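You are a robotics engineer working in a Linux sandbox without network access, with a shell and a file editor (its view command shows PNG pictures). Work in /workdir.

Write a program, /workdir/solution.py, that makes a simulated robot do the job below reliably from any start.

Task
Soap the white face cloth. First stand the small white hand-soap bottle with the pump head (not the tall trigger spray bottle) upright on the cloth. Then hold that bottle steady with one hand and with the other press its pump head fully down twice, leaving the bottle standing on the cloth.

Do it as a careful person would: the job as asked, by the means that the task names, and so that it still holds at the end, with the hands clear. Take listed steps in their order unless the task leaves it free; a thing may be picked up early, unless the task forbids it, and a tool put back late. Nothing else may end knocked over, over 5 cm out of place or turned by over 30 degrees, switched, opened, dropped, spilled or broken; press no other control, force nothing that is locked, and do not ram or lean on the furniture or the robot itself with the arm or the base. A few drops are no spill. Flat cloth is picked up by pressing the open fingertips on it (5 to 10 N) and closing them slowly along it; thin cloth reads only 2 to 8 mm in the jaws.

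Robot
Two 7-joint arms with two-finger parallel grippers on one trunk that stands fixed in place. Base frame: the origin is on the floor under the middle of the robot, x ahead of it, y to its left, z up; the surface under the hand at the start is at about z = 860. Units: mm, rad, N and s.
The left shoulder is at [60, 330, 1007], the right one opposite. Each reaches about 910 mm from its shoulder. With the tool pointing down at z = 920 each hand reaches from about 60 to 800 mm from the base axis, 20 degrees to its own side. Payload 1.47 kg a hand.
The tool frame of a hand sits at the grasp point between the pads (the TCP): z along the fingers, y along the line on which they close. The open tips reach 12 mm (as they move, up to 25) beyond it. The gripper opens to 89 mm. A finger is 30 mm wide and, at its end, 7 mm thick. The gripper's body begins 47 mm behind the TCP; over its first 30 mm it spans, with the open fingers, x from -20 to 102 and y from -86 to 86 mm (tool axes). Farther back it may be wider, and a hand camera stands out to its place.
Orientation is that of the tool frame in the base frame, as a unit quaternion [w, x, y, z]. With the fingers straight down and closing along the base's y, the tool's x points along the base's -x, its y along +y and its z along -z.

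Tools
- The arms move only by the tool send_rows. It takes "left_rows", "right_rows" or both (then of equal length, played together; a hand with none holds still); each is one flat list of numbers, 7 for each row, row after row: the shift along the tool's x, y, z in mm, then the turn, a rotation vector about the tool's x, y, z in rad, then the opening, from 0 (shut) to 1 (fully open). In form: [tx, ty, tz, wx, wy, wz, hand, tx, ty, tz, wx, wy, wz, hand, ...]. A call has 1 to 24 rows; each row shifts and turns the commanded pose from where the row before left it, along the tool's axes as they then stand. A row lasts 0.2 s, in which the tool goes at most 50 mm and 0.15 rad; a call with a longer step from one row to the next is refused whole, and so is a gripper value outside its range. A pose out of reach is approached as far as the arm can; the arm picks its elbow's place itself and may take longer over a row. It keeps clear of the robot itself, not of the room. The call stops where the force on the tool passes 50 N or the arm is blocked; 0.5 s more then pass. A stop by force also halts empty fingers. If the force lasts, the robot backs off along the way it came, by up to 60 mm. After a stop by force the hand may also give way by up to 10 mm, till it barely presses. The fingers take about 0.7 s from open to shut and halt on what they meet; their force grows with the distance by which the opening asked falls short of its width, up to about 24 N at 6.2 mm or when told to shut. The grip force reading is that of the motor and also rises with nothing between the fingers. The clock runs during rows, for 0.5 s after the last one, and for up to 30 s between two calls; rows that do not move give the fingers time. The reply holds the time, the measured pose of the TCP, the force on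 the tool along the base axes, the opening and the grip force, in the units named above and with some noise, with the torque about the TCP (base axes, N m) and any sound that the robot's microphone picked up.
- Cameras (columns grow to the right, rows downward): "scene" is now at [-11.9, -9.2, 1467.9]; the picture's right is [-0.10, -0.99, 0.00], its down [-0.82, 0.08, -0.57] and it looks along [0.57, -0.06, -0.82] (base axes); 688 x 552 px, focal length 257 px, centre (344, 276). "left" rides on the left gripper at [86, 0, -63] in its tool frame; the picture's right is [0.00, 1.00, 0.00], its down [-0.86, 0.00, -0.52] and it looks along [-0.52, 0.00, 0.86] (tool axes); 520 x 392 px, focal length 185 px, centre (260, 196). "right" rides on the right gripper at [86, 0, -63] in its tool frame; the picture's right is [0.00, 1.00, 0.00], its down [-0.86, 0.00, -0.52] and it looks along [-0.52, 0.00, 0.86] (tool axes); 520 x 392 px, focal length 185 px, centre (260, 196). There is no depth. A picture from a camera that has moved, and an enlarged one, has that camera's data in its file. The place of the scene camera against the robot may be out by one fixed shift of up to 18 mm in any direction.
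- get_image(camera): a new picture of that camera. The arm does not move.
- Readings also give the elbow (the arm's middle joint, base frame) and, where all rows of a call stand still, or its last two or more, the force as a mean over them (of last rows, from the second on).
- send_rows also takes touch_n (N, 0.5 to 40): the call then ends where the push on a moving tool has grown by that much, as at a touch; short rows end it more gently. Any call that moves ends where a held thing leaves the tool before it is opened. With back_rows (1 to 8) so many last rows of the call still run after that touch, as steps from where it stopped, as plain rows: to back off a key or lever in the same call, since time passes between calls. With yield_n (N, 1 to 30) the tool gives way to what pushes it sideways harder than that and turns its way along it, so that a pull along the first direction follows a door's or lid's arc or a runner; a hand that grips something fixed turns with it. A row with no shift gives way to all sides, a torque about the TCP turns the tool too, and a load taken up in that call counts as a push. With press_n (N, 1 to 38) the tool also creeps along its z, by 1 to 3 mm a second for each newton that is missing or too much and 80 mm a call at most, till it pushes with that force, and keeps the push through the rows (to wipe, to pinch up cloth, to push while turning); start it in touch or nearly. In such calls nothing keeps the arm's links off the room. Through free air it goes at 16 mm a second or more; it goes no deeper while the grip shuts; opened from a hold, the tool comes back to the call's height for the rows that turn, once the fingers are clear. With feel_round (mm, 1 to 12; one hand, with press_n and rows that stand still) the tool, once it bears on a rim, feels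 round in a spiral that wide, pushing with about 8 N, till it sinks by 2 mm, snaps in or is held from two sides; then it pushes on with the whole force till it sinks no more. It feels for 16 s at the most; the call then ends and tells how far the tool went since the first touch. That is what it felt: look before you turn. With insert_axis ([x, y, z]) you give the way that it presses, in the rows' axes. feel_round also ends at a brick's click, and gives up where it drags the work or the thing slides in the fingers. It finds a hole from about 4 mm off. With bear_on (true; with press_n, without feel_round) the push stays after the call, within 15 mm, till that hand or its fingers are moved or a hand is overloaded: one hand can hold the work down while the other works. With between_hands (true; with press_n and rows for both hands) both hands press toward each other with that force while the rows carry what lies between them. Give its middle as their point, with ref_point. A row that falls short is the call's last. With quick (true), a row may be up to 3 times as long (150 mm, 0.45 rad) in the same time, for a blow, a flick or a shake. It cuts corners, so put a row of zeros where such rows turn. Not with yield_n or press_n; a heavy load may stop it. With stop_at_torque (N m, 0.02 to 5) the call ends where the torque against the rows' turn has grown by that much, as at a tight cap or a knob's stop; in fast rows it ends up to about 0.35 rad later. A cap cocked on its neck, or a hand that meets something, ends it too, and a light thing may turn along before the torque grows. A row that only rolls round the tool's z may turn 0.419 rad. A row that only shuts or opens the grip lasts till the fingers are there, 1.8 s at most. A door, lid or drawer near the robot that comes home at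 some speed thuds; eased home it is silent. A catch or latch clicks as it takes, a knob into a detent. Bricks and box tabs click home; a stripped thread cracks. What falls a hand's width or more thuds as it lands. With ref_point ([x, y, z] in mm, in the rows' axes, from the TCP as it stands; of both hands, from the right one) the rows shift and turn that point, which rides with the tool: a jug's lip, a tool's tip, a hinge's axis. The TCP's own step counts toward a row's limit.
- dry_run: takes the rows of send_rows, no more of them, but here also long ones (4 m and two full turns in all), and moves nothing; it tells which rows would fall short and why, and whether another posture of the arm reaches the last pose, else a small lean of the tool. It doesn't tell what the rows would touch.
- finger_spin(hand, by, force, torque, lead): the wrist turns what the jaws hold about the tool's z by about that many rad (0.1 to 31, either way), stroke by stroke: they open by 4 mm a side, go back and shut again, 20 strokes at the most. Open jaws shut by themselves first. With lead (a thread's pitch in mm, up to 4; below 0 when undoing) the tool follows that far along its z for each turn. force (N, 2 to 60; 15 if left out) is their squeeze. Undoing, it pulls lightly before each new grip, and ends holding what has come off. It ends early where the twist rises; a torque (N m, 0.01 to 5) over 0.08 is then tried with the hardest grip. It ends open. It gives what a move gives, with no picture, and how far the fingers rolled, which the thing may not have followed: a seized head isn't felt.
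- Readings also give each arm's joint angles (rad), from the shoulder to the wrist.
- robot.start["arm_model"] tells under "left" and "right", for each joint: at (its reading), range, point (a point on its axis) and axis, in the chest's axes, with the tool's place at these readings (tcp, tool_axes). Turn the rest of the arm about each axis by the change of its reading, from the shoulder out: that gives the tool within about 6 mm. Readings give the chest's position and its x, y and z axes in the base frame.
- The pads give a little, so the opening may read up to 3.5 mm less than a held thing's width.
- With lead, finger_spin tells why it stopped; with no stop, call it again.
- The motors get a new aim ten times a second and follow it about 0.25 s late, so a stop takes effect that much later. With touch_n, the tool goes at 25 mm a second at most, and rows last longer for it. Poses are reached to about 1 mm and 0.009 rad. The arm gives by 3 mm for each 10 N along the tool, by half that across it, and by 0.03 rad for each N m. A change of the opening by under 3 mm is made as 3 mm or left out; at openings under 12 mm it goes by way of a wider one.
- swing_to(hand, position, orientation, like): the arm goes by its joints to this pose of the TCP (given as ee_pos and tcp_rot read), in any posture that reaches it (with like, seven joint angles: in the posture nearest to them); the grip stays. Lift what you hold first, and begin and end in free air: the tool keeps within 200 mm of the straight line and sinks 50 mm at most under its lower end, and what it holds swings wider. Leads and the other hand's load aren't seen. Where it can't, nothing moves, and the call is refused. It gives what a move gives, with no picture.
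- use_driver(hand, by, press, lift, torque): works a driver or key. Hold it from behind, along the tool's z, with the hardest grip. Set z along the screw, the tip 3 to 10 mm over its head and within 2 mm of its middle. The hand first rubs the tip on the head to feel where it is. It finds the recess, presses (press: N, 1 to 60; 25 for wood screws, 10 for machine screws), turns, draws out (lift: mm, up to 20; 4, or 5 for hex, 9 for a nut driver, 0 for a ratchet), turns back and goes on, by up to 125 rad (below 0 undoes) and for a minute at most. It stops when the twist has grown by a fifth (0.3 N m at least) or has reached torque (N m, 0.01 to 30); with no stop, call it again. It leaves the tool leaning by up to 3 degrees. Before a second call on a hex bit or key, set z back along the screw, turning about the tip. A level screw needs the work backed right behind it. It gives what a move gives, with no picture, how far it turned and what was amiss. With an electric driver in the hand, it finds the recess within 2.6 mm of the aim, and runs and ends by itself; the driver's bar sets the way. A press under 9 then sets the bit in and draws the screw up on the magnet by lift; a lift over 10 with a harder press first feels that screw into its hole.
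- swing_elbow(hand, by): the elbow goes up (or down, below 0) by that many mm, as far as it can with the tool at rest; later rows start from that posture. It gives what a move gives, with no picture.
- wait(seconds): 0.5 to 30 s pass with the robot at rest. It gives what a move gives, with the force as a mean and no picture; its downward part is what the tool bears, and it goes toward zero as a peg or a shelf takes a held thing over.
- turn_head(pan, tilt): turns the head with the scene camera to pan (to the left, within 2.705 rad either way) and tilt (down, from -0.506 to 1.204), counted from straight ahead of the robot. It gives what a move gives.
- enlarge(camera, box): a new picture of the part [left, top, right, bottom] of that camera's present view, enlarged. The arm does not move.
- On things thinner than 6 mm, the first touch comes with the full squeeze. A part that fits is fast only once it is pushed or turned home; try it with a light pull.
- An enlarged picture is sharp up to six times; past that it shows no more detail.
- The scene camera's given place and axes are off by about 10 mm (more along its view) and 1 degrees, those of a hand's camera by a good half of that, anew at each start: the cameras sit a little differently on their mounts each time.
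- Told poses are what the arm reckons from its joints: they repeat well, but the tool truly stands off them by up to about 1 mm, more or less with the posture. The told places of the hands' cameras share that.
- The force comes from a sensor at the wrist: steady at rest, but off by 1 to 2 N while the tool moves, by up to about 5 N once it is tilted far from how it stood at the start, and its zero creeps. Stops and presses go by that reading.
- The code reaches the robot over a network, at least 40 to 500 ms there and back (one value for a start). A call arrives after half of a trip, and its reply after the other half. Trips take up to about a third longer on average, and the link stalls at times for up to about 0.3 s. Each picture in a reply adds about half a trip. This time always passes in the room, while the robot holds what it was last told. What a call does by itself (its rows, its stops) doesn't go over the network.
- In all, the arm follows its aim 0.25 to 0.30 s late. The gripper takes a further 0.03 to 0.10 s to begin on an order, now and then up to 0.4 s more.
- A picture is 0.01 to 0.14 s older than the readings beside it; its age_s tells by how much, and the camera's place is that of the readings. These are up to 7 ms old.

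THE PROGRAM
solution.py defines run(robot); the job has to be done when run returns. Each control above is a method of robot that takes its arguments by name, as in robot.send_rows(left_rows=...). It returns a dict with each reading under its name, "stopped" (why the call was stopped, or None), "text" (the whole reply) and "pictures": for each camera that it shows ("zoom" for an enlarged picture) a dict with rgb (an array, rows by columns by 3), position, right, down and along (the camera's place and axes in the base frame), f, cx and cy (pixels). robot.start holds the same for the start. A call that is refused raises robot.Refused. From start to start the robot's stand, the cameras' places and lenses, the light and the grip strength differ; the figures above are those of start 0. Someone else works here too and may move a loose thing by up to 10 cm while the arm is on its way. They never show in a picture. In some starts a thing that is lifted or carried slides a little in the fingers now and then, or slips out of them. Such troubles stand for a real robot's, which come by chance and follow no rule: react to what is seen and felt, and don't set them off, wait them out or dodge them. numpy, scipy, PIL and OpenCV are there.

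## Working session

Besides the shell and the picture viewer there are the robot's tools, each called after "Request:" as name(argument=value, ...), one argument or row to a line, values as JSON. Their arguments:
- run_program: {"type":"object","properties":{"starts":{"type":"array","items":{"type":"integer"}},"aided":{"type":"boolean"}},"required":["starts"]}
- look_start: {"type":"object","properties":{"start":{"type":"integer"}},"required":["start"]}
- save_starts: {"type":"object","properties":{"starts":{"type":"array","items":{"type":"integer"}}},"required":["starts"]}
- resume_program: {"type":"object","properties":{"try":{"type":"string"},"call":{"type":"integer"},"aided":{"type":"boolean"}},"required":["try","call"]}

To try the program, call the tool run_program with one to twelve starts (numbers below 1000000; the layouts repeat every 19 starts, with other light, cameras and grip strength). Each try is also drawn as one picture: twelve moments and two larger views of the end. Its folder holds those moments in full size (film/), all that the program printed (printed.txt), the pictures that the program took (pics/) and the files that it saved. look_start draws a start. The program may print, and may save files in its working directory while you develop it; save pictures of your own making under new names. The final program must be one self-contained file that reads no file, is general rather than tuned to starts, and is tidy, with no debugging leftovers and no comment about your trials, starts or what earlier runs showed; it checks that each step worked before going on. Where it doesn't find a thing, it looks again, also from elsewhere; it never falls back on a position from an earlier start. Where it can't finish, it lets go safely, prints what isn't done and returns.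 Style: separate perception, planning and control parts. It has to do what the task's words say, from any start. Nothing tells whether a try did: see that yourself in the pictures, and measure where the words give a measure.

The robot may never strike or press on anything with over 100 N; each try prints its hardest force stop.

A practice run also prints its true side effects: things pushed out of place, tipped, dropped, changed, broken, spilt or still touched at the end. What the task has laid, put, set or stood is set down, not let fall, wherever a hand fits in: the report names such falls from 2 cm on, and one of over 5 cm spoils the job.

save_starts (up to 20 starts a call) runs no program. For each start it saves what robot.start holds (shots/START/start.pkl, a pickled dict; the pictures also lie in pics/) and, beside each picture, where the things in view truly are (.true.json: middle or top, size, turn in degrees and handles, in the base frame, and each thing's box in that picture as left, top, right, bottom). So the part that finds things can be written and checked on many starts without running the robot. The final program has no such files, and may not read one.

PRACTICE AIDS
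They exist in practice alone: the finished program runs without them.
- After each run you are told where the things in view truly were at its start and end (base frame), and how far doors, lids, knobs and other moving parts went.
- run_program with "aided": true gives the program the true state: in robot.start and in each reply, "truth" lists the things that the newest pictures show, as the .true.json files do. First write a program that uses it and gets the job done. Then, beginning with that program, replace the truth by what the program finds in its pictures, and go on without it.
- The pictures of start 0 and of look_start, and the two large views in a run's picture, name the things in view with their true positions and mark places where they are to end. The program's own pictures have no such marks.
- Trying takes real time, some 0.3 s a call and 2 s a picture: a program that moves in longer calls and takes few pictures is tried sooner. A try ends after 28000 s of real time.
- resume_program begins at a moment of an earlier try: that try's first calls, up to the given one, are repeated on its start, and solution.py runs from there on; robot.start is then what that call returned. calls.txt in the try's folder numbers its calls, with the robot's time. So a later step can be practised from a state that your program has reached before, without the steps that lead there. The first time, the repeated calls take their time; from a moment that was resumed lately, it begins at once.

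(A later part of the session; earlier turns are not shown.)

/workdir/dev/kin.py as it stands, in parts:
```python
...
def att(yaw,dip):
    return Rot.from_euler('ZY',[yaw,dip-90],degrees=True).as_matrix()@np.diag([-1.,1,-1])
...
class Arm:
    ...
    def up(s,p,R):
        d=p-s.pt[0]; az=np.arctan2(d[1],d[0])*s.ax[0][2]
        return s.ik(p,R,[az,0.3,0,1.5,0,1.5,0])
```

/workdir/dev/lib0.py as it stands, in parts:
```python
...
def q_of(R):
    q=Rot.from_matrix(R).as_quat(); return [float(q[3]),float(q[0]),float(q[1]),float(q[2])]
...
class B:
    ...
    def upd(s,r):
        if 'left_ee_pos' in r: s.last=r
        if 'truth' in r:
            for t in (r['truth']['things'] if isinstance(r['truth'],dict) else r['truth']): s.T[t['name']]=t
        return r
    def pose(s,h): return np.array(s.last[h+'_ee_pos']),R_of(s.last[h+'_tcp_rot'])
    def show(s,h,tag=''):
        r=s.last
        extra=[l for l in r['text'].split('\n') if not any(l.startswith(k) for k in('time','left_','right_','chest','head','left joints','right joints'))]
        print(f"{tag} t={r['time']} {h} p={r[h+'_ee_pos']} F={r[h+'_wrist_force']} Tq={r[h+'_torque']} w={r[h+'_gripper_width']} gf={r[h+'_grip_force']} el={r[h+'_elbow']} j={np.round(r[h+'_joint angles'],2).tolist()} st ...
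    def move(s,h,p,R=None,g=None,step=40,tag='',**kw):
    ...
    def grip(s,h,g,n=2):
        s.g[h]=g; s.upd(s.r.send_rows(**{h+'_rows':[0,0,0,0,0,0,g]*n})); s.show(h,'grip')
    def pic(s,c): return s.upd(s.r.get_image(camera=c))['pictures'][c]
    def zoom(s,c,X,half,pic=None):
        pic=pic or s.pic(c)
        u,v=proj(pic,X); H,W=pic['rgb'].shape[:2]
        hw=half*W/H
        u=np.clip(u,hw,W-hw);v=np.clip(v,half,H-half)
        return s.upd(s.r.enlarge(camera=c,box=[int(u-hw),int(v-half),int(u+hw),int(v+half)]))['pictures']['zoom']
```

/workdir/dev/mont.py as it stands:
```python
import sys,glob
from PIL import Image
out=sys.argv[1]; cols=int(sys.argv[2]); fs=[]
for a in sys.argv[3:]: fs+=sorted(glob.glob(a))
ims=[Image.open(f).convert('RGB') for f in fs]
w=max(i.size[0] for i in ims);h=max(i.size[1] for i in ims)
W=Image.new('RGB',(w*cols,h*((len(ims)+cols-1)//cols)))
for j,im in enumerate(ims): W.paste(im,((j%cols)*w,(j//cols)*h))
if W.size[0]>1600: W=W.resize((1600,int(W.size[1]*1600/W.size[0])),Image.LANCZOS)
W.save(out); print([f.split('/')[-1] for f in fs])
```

```bash
cd /workdir; cat > dev/e2.py <<'E'
def about(b,h,pt,goal,R1,step=20,ang=0.12,tag='',**kw):
    p0,R0=b.pose(h); off=R0.T@(pt-p0)
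    rv=Rot.from_matrix(R1@R0.T).as_rotvec()
    n=max(1,int(np.ceil(max(np.linalg.norm(goal-pt)/step,np.linalg.norm(rv)/ang))))
    rs=[];p,R=p0,R0
    for i in range(1,n+1):
        Rn=Rot.from_rotvec(rv*i/n).as_matrix()@R0; pn=pt+(goal-pt)*i/n-Rn@off
        rs.append([float(x) for x in list(R.T@(pn-p))+list(Rot.from_matrix(R.T@Rn).as_rotvec())+[b.g[h]]]); p,R=pn,Rn
    for i in range(0,len(rs),24):
        b.upd(b.r.send_rows(**{h+'_rows':sum(rs[i:i+24],[])},**kw))
        if b.last['stopped']: break
    b.show(h,tag)
def swing(b,arms,h,p,R):
    q,e=arms[h].up(np.array(p,float),R)
    b.upd(b.r.swing_to(hand=h,position=[float(x) for x in p],orientation=q_of(R),like=[float(x) for x in q])); b.show(h,'swing')
def tr(b,tag,cam='right'):
    b.pic(cam); t=b.T['hand soap bottle']; print('TRUTH',tag,t['centre'],t['yaw'],t['tilt'],'cloth',b.T['face cloth']['centre'],'pump',b.T['soap pump']['now'])
    return np.array(t['centre'][:2]+[860.])
def run(robot):
    b=B(robot); arms={h:Arm(robot.start,h) for h in('left','right')}
    Z=np.array([0,0,1.])
    base=np.array(b.T['hand soap bottle']['centre'][:2]+[860.])
    b.move('left',[300,200,1200],att(0,90))
    R=att(-27,70)
    swing(b,arms,'right',base+106*Z-(25+130)*R[:,2],R)
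    base=tr(b,'look')
    b.move('right',base+106*Z-(25+65)*R[:,2],R,g=0.5)
    base=tr(b,'pre')
    b.move('right',base+106*Z-(25+65)*R[:,2],R,g=0.5)
    b.move('right',base+106*Z-25*R[:,2],R,step=12,tag='at')
    tr(b,'at')
    b.grip('right',0,1); tr(b,'gripped')
    about(b,'right',base,base+25*Z,R,step=8,tag='lift'); tr(b,'lifted')
    cl=np.array(b.T['face cloth']['centre'][:2]+[860.])
    mid=(base+cl)/2
    about(b,'right',base+25*Z,mid+25*Z,R,step=15,tag='mid'); tr(b,'mid')
    about(b,'right',mid+25*Z,cl+25*Z,R,step=15,tag='over'); tr(b,'over')
    d=cl-arms['left'].pt[0]; ly=np.degrees(np.arctan2(d[1],d[0]))+28
    about(b,'right',cl+25*Z,cl+20*Z,att((-27+ly-180)/2,70),tag='turn'); tr(b,'turn')
    R2=att(ly-180,70)
    about(b,'right',cl+20*Z,cl+15*Z,R2,tag='turn'); tr(b,'turn')
    about(b,'right',cl+15*Z,cl-5*Z,R2,step=2,tag='down',touch_n=3); base=tr(b,'down')
    b.grip('right',0.55,1)
    p,_=b.pose('right'); b.move('right',p+70*Z); base=tr(b,'released')
    RP=att(ly-180,90)
    b.move('right',base+240*Z,RP,g=0)
    RL=att(ly,40); c=base+58*Z-8*RL[:,2]
    swing(b,arms,'left',c-100*RL[:,2]+30*Z,RL)
    b.move('left',c-70*RL[:,2],RL,g=1.0); base=tr(b,'prehold','left')
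    b.move('left',c,RL,step=12,tag='hold'); tr(b,'hold','left')
    b.grip('left',0,1); base=tr(b,'held','left')
    b.zoom('scene',base+100*Z,60)
    b.move('right',base+(153+25+10)*Z,RP)
    for k in range(2):
        b.move('right',base+(153+25-8)*Z,RP,step=1.5,touch_n=2,tag='touch'); tr(b,'touch')
        p,_=b.pose('right')
        for j in range(9):
            b.upd(robot.send_rows(right_rows=[0,0,2,0,0,0,0])); b.show('right','press'); tr(b,'press')
            if abs(b.last['right_wrist_force'][2])>30: break
        b.zoom('scene',base+100*Z,60)
        b.move('right',base+(153+25+10)*Z,RP,step=8); tr(b,'up')
    b.move('right',base+280*Z,RP)
    b.grip('left',1,1); b.move('left',c-100*RL[:,2],RL,step=15); tr(b,'end','left')
    b.zoom('scene',base+60*Z,70)
E
cat dev/lib0.py dev/kin.py dev/e2.py > solution.py
```

```text
(no output)
```

Request:
run_program(
  starts=[0],
  aided=true,
)

```text
start 0: the program ran to its end; ended at 111 s after 90 calls; force stops 0; side effects: none; picture: runs/004_start0/film.png
truly, at the start (base frame, mm): hand soap bottle middle [648.0, -273.0, 924.0], turned -117.0 degrees; face cloth middle [333.0, -182.0, 863.0], its own corners [[240.0, -85.0, 863.0], [234.0, -269.0, 864.0], [420.0, -276.0, 863.0], [425.0, -92.0, 863.0]], 100% lying open; soap pump middle [647.0, -272.0, 1003.0], slid to -0.0 (shut 0.0, open 9.0); lighter button middle [497.0, 9.0, 884.0], slid to -0.0 (shut 0.0, open 5.0); candle lighter middle [499.0, 29.0, 870.0], turned 86.0 degrees; bath oil cap middle [639.0, -341.0, 975.0], turned -125.0 degrees; small dish middle [505.0, -345.0, 875.0], turned -90.0 degrees; candle snuffer middle [563.0, 140.0, 877.0], turned 88.0 degrees; candle lid middle [645.0, -25.0, 923.0], turned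 -90.0 degrees; plastic scraper middle [494.0, -185.0, 867.0], turned -86.0 degrees
truly, at the end (base frame, mm): hand soap bottle middle [336.0, -183.0, 928.0], turned 55.0 degrees; face cloth middle [333.0, -182.0, 863.0], its own corners [[240.0, -85.0, 863.0], [234.0, -269.0, 864.0], [420.0, -276.0, 863.0], [425.0, -92.0, 863.0]], 100% lying open; soap pump middle [337.0, -184.0, 1007.0], slid to -0.0 (shut 0.0, open 9.0); plastic scraper middle [494.0, -185.0, 867.0], turned -86.0 degrees; lighter safety slide middle [494.0, -41.0, 882.0], slid to 0.0 (shut 0.0, open 10.0); candle lighter middle [499.0, 29.0, 870.0], turned 86.0 degrees; lighter button middle [497.0, 9.0, 884.0], slid to -0.0 (shut 0.0, open 5.0); small dish middle [505.0, -345.0, 875.0], turned -90.0 degrees; mouthwash cap middle [665.0, -220.0, 970.0], turned -130.0 degrees; top vanity drawer middle [501.0, 30.0, 742.0], slid to 0.0 (shut 0.0, open 615.0); bath oil cap middle [639.0, -341.0, 975.0], turned -125.0 degrees; candle lid middle [645.0, -25.0, 923.0], turned -90.0 degrees; mouthwash bottle middle [665.0, -220.0, 918.0], turned -130.0 degrees; jar candle middle [645.0, -25.0, 893.0], turned -90.0 degrees; bath oil bottle middle [639.0, -341.0, 919.0], turned -125.0 degrees; candle snuffer middle [563.0, 140.0, 877.0], turned 88.0 degrees
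truly, parts that move: soap pump slides from 0 (shut) to 9 (open) mm: -0 at the start, -0 to 9 on the way, -0 at the end; lighter button slides from 0 (shut) to 5 (open) mm: -0 at the start, -0 to -0 on the way, -0 at the end; spray bottle trigger turns from 0 (shut) to 20 (open) degrees: -0 at the start, -0 to -0 on the way, -0 at the end; floss lid turns from 0 (shut) to 120 (open) degrees: -0 at the start, -0 to -0 on the way, -0 at the end; lighter safety slide slides from 0 (shut) to 10 (open) mm: 0 at the start, 0 to 0 on the way, 0 at the end; top vanity drawer slides from 0 (shut) to 615 (open) mm: 0 at the start, 0 to 0 on the way, 0 at the end; corner cabinet drawer slides from 0 (shut) to 615 (open) mm: 0 at the start, 0 to 0 on the way, 0 at the end; second vanity drawer slides from 0 (shut) to 615 (open) mm: 0 at the start, 0 to 0 on the way, 0 at the end
 pump 2.3
press t=89.3 right p=[335.7, -182.7, 1034.4] F=[-1.0, -1.0, 7.1] Tq=[0.04, 0.04, 0.01] w=0.0 gf=17.8 el=[-83.1, -263.9, 1260.0] j=[-0.26, -0.7, 0.55, 2.35, 0.35, 1.42, 0.72] stop=None []
TRUTH press [336.0, -183.0, 927.0] 55.0 0 cloth [333.0, -182.0, 863.0] pump 3.5
press t=91.2 right p=[335.7, -183.0, 1032.9] F=[-1.1, -0.9, 8.5] Tq=[0.07, 0.06, 0.01] w=0.0 gf=18.2 el=[-83.1, -264.1, 1259.2] j=[-0.26, -0.7, 0.55, 2.36, 0.35, 1.42, 0.72] stop=None []
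TRUTH press [336.0, -183.0, 927.0] 55.0 0 cloth [333.0, -182.0, 863.0] pump 4.9
press t=93.1 right p=[335.7, -182.7, 1031.8] F=[-1.0, -1.7, 9.6] Tq=[0.02, 0.06, 0.03] w=0.0 gf=18.1 el=[-84.0, -264.0, 1259.1] j=[-0.25, -0.7, 0.55, 2.36, 0.35, 1.41, 0.72] stop=None []
TRUTH press [336.0, -183.0, 927.0] 55.0 1 cloth [333.0, -182.0, 863.0] pump 5.9
press t=95.0 right p=[335.8, -183.0, 1030.8] F=[-0.9, -0.9, 10.7] Tq=[0.05, 0.06, 0.01] w=0.0 gf=18.4 el=[-84.0, -264.0, 1259.1] j=[-0.25, -0.7, 0.55, 2.37, 0.35, 1.41, 0.72] stop=None []
TRUTH press [336.0, -183.0, 927.0] 55.0 0 cloth [333.0, -182.0, 863.0] pump 6.8
press t=97.0 right p=[335.6, -182.7, 1029.6] F=[-1.5, -1.3, 12.5] Tq=[0.04, 0.04, 0.0] w=0.0 gf=17.8 el=[-84.0, -264.0, 1259.1] j=[-0.25, -0.7, 0.56, 2.37, 0.35, 1.4, 0.72] stop=None []
TRUTH press [336.0, -183.0, 927.0] 55.0 1 cloth [333.0, -182.0, 863.0] pump 8.2
press t=98.8 right p=[335.7, -183.1, 1028.5] F=[-1.6, -1.1, 15.0] Tq=[0.06, 0.08, -0.01] w=0.0 gf=18.3 el=[-84.0, -264.0, 1259.1] j=[-0.25, -0.71, 0.55, 2.37, 0.35, 1.4, 0.72] stop=None []
TRUTH press [336.0, -183.0, 927.0] 55.0 1 cloth [333.0, -182.0, 863.0] pump 9.0
 t=102.5 right p=[335.1, -183.4, 1039.1] F=[-0.1, -0.3, -0.2] Tq=[0.05, -0.01, 0.0] w=0.0 gf=19.3 el=[-82.0, -264.9, 1261.1] j=[-0.26, -0.7, 0.55, 2.34, 0.34, 1.44, 0.72] stop=None []
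TRUTH up [336.0, -183.0, 928.0] 55.0 0 cloth [333.0, -182.0, 863.0] pump -0.0
 t=104.8 right p=[337.1, -183.6, 1140.5] F=[0.3, -0.3, 0.0] Tq=[0.05, 0.05, -0.01] w=0.0 gf=19.5 el=[-61.0, -270.9, 1273.0] j=[-0.28, -0.62, 0.48, 2.01, 0.28, 1.69, 0.75] stop=None []
grip t=106.4 left p=[330.7, -179.1, 922.4] F=[0.5, -0.4, 2.2] Tq=[0.17, 0.26, 0.01] w=88.8 gf=0.1 el=[101.0, 244.0, 1289.2] j=[1.12, 0.15, 0.01, 2.2, -1.58, 0.41, -1.19] stop=None []
 t=108.8 left p=[266.4, -136.1, 986.8] F=[0.2, -0.6, 2.1] Tq=[0.2, 0.23, 0.05] w=88.8 gf=0.1 el=[55.9, 328.0, 1305.0] j=[1.17, -0.18, 0.08, 2.41, -1.28, 0.5, -1.43] stop=None []
TRUTH end [336.0, -183.0, 928.0] 55.0 0 cloth [333.0, -182.0, 863.0] pump -0.0
```

```bash
cd /workdir; sed -e 's/ Tq=\[[^]]*\]//; s/ j=\[[^]]*\]//; s/stop=None \[\]//; s/cloth \[[^]]*\]//' runs/004_start0/printed.txt | cut -c1-330 | head -52; python3 dev/mont.py pics/z.png 3 'runs/004_start0/pics/*zoom.png'; ls runs/004_start0/pics | grep png | head -20
```

```text
 t=1.9 left p=[299.6, 200.5, 1199.8] F=[0.0, 0.1, 0.7] w=88.8 gf=0.0 el=[-31.9, 398.0, 1282.2] 
swing t=4.6 right p=[600.9, -248.4, 1111.4] F=[0.2, 0.3, -0.2] w=88.8 gf=0.1 el=[116.0, -315.9, 1299.1] 
TRUTH look [648.0, -273.0, 924.0] -117.0 0  pump -0.0
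 t=7.2 right p=[620.6, -259.6, 1050.7] F=[0.0, 0.1, 0.0] w=44.5 gf=0.0 el=[132.0, -314.1, 1294.9] 
TRUTH pre [648.0, -273.0, 924.0] -117.0 0  pump -0.0
 t=9.1 right p=[620.7, -259.1, 1051.1] F=[0.2, 0.2, 0.0] w=44.5 gf=0.2 el=[132.0, -314.1, 1294.9] 
at t=11.2 right p=[639.8, -269.0, 988.9] F=[0.0, 0.1, 0.0] w=44.5 gf=0.1 el=[158.9, -309.0, 1287.0] 
TRUTH at [648.0, -273.0, 924.0] -117.0 0  pump -0.0
grip t=13.5 right p=[640.4, -268.4, 989.8] F=[0.0, 0.4, 1.7] w=23.7 gf=23.9 el=[159.8, -309.1, 1287.1] 
TRUTH gripped [648.0, -273.0, 924.0] -117.0 0  pump -0.0
lift t=16.2 right p=[638.9, -269.5, 1014.2] F=[0.1, -0.1, -2.0] w=23.7 gf=23.9 el=[153.0, -311.0, 1289.0] 
TRUTH lifted [647.0, -273.0, 948.0] -118.0 1  pump -0.0
mid t=20.3 right p=[481.2, -223.5, 1013.9] F=[0.0, -0.1, -1.9] w=23.7 gf=24.3 el=[17.1, -337.8, 1301.0] 
TRUTH mid [489.0, -228.0, 948.0] -118.0 0  pump -0.0
over t=24.1 right p=[323.2, -178.1, 1013.4] F=[0.0, 0.1, -2.1] w=23.7 gf=23.8 el=[-94.9, -390.9, 1254.0] 
TRUTH over [332.0, -182.0, 948.0] -118.0 0  pump -0.0
turn t=28.8 right p=[337.8, -171.5, 1009.0] F=[0.7, -0.2, -1.2] w=23.7 gf=23.9 el=[10.0, -301.1, 1299.0] 
TRUTH turn [333.0, -180.0, 943.0] 149.0 0  pump -0.0
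turn t=33.2 right p=[343.2, -188.0, 1003.3] F=[-0.1, -0.8, -1.7] w=23.7 gf=23.6 el=[-6.9, -283.1, 1293.1] 
TRUTH turn [335.0, -183.0, 938.0] 55.0 0  pump -0.0
down t=36.4 right p=[343.3, -187.9, 993.8] F=[0.1, -0.6, -0.5] w=23.7 gf=23.9 el=[-6.1, -283.1, 1293.0] stop=stopped in row 7 (right hand): the force on the tool changed by as much as was asked; the commanded pose now lies on the row's line, as far along as the tool got ["stopped in row 7 (right hand): the force on the tool chan
TRUTH down [336.0, -183.0, 928.0] 55.0 0  pump -0.0
grip t=38.6 right p=[343.5, -188.0, 993.2] F=[-0.3, -0.6, 0.2] w=48.8 gf=0.0 el=[-5.9, -282.9, 1293.9] 
 t=40.0 right p=[343.2, -188.5, 1062.8] F=[0.0, -0.7, -0.1] w=48.8 gf=0.0 el=[-10.1, -284.1, 1293.1] 
TRUTH released [336.0, -183.0, 928.0] 55.0 0  pump -0.0
 t=42.3 right p=[336.0, -181.9, 1100.8] F=[-0.2, 0.1, 0.2] w=0.0 gf=19.5 el=[-71.0, -265.9, 1265.9] 
swing t=45.0 left p=[267.0, -136.8, 1017.1] F=[0.5, -0.1, 2.2] w=88.8 gf=0.2 el=[53.0, 342.0, 1303.8] 
 t=46.4 left p=[286.5, -149.7, 968.9] F=[0.3, -0.3, 2.1] w=88.8 gf=0.0 el=[69.0, 303.0, 1303.0] 
TRUTH prehold [336.0, -183.0, 928.0] 55.0 0  pump -0.0
hold t=49.3 left p=[330.8, -179.3, 922.7] F=[-0.2, -0.7, 2.1] w=88.8 gf=0.1 el=[101.0, 243.9, 1289.0] 
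TRUTH hold [336.0, -183.0, 928.0] 55.0 0  pump -0.0
grip t=52.1 left p=[330.7, -179.4, 922.7] F=[0.4, -0.3, 2.0] w=51.6 gf=23.8 el=[101.0, 243.9, 1289.0] 
TRUTH held [336.0, -183.0, 928.0] 55.0 0  pump -0.0
 t=55.5 right p=[336.4, -183.2, 1047.2] F=[-0.1, -0.2, -0.2] w=0.0 gf=19.6 el=[-79.9, -262.0, 1261.0] 
touch t=58.3 right p=[336.7, -183.3, 1038.8] F=[-0.5, -0.4, 1.0] w=0.0 gf=18.0 el=[-82.2, -263.0, 1260.1] stop=stopped in row 9 (right hand): the force on the tool changed by as much as was asked; the commanded pose now lies on the row's line, as far along as the tool got ["stopped in row 9 (right hand): the force on the tool ch
TRUTH touch [336.0, -183.0, 928.0] 55.0 0  pump -0.0
press t=60.2 right p=[336.8, -183.2, 1038.3] F=[-0.7, -0.5, 3.4] w=0.0 gf=17.7 el=[-82.2, -263.0, 1260.1] 
TRUTH press [336.0, -183.0, 927.0] 55.0 0  pump 0.0
press t=62.1 right p=[336.5, -183.1, 1036.7] F=[-0.4, -0.9, 4.6] w=0.0 gf=18.0 el=[-82.9, -262.9, 1259.0] 
TRUTH press [336.0, -183.0, 927.0] 55.0 0  pump 1.3
press t=64.0 right p=[336.8, -182.9, 1035.7] F=[-0.8, -1.0, 6.1] w=0.0 gf=17.3 el=[-83.0, -262.9, 1260.1] 
TRUTH press [336.0, -183.0, 927.0] 55.0 0  pump 2.3
press t=65.8 right p=[336.5, -182.9, 1034.6] F=[-0.4, -1.2, 7.0] w=0.0 gf=18.2 el=[-83.2, -263.0, 1259.1] 
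TRUTH press [336.0, -183.0, 927.0] 55.0 0  pump 3.3
press t=67.7 right p=[337.1, -182.8, 1033.4] F=[-1.3, -0.7, 8.2] w=0.0 gf=18.0 el=[-83.2, -263.0, 1259.1] 
TRUTH press [337.0, -183.0, 927.0] 55.0 0  pump 4.5
press t=69.6 right p=[337.0, -182.4, 1032.0] F=[-0.9, -1.5, 9.4] w=0.0 gf=18.1 el=[-83.2, -263.0, 1259.1] 
TRUTH press [337.0, -183.0, 927.0] 55.0 0  pump 5.6
press t=71.5 right p=[337.2, -182.4, 1030.4] F=[-1.4, -1.7, 11.1] w=0.0 gf=18.2 el=[-83.2, -263.0, 1259.1] 
TRUTH press [337.0, -183.0, 927.0] 55.0 0  pump 7.1
press t=73.5 right p=[337.3, -182.7, 1029.4] F=[-1.7, -1.4, 12.2] w=0.0 gf=18.0 el=[-83.2, -263.0, 1259.1] 
TRUTH press [337.0, -183.0, 927.0] 55.0 0  pump 8.2
['043_zoom.png', '070_zoom.png', '098_zoom.png', '107_zoom.png']
000_left.png
000_right.png
000_scene.png
003_right.png
006_right.png
010_right.png
012_right.png
014_right.png
017_right.png
020_right.png
022_right.png
025_right.png
028_right.png
031_right.png
036_left.png
039_left.png
041_left.png
042_scene.png
043_zoom.png
046_right.png
```

View /workdir/pics/z.png

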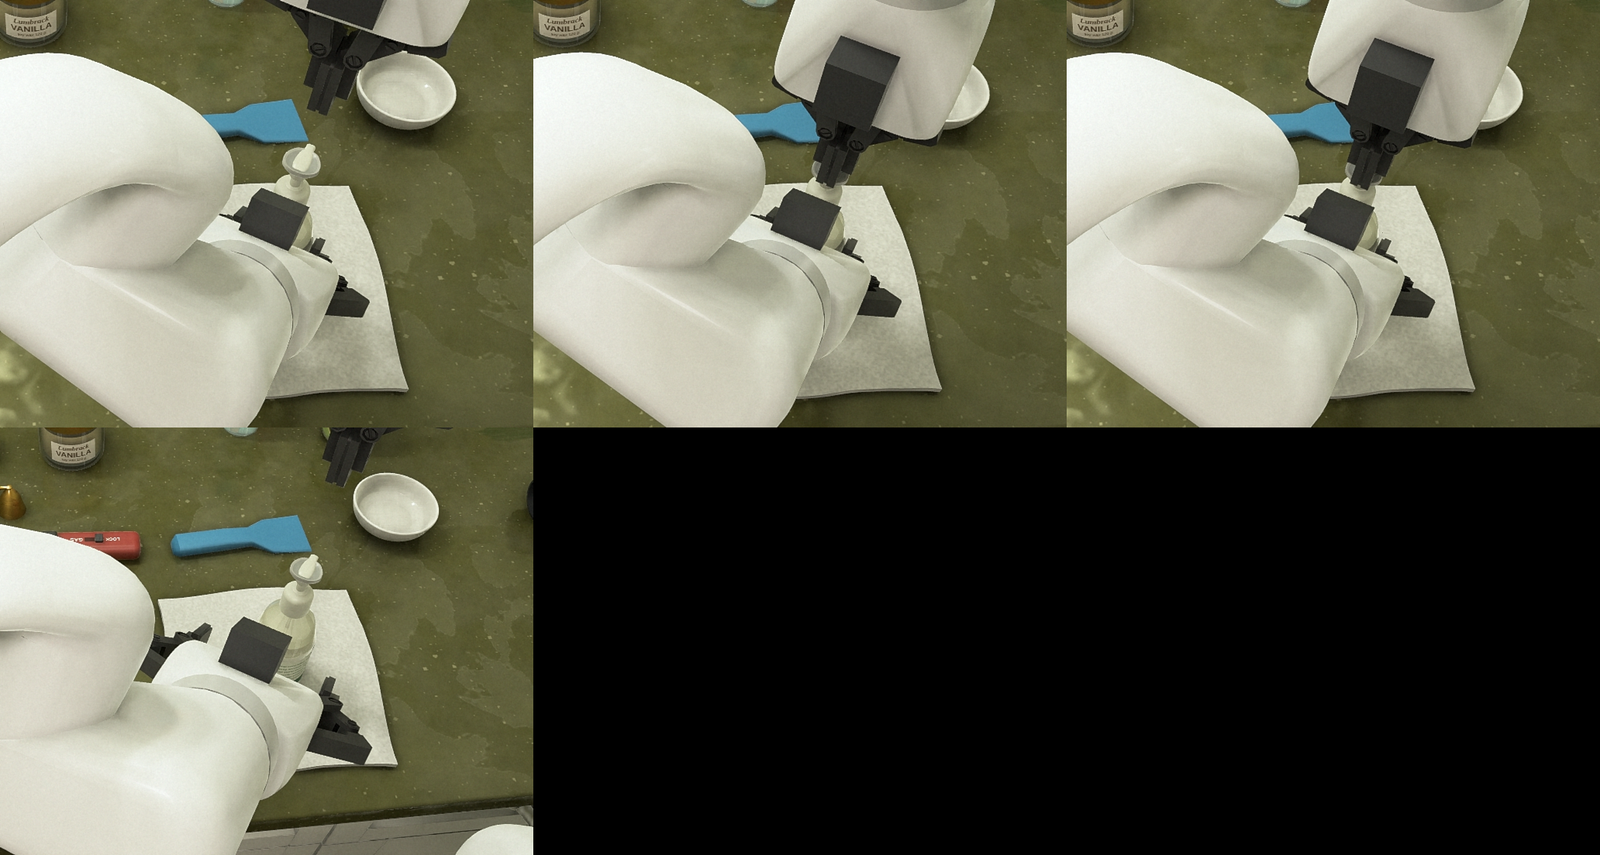

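```bash
cd /workdir; python3 - <<'E'
s=open('dev/e2.py').read()
s=s[:s.index("    RP=att(ly-180,90)")]
s=s.replace("def run(robot):\n","def run(robot):\n    import sys; sys.stdout=open('log.txt','w',buffering=1)\n")
s=s.replace("b.T['soap pump']['now'])","b.T['soap pump']['now'],'MOVED',[(k,FIRST[k],v['centre']) for k,v in b.T.items() if np.abs(np.array(FIRST.setdefault(k,v['centre']))-v['centre']).max()>3 and 'soap' not in k])")
s="FIRST={}\n"+s.replace("    Z=np.array","    FIRST.update({k:v['centre'] for k,v in b.T.items()}); print('TRUTH start',FIRST['hand soap bottle'],FIRST['face cloth'])\n    Z=np.array")
open('dev/e3.py','w').write(s)
E
cat dev/lib0.py dev/kin.py dev/e3.py > solution.py; python3 dev/mont.py pics/z.png 3 runs/004_start0/pics/{003,006,012,017,028}_right.png runs/004_start0/pics/036_left.png
```

```text
['003_right.png', '006_right.png', '012_right.png', '017_right.png', '028_right.png', '036_left.png']
```

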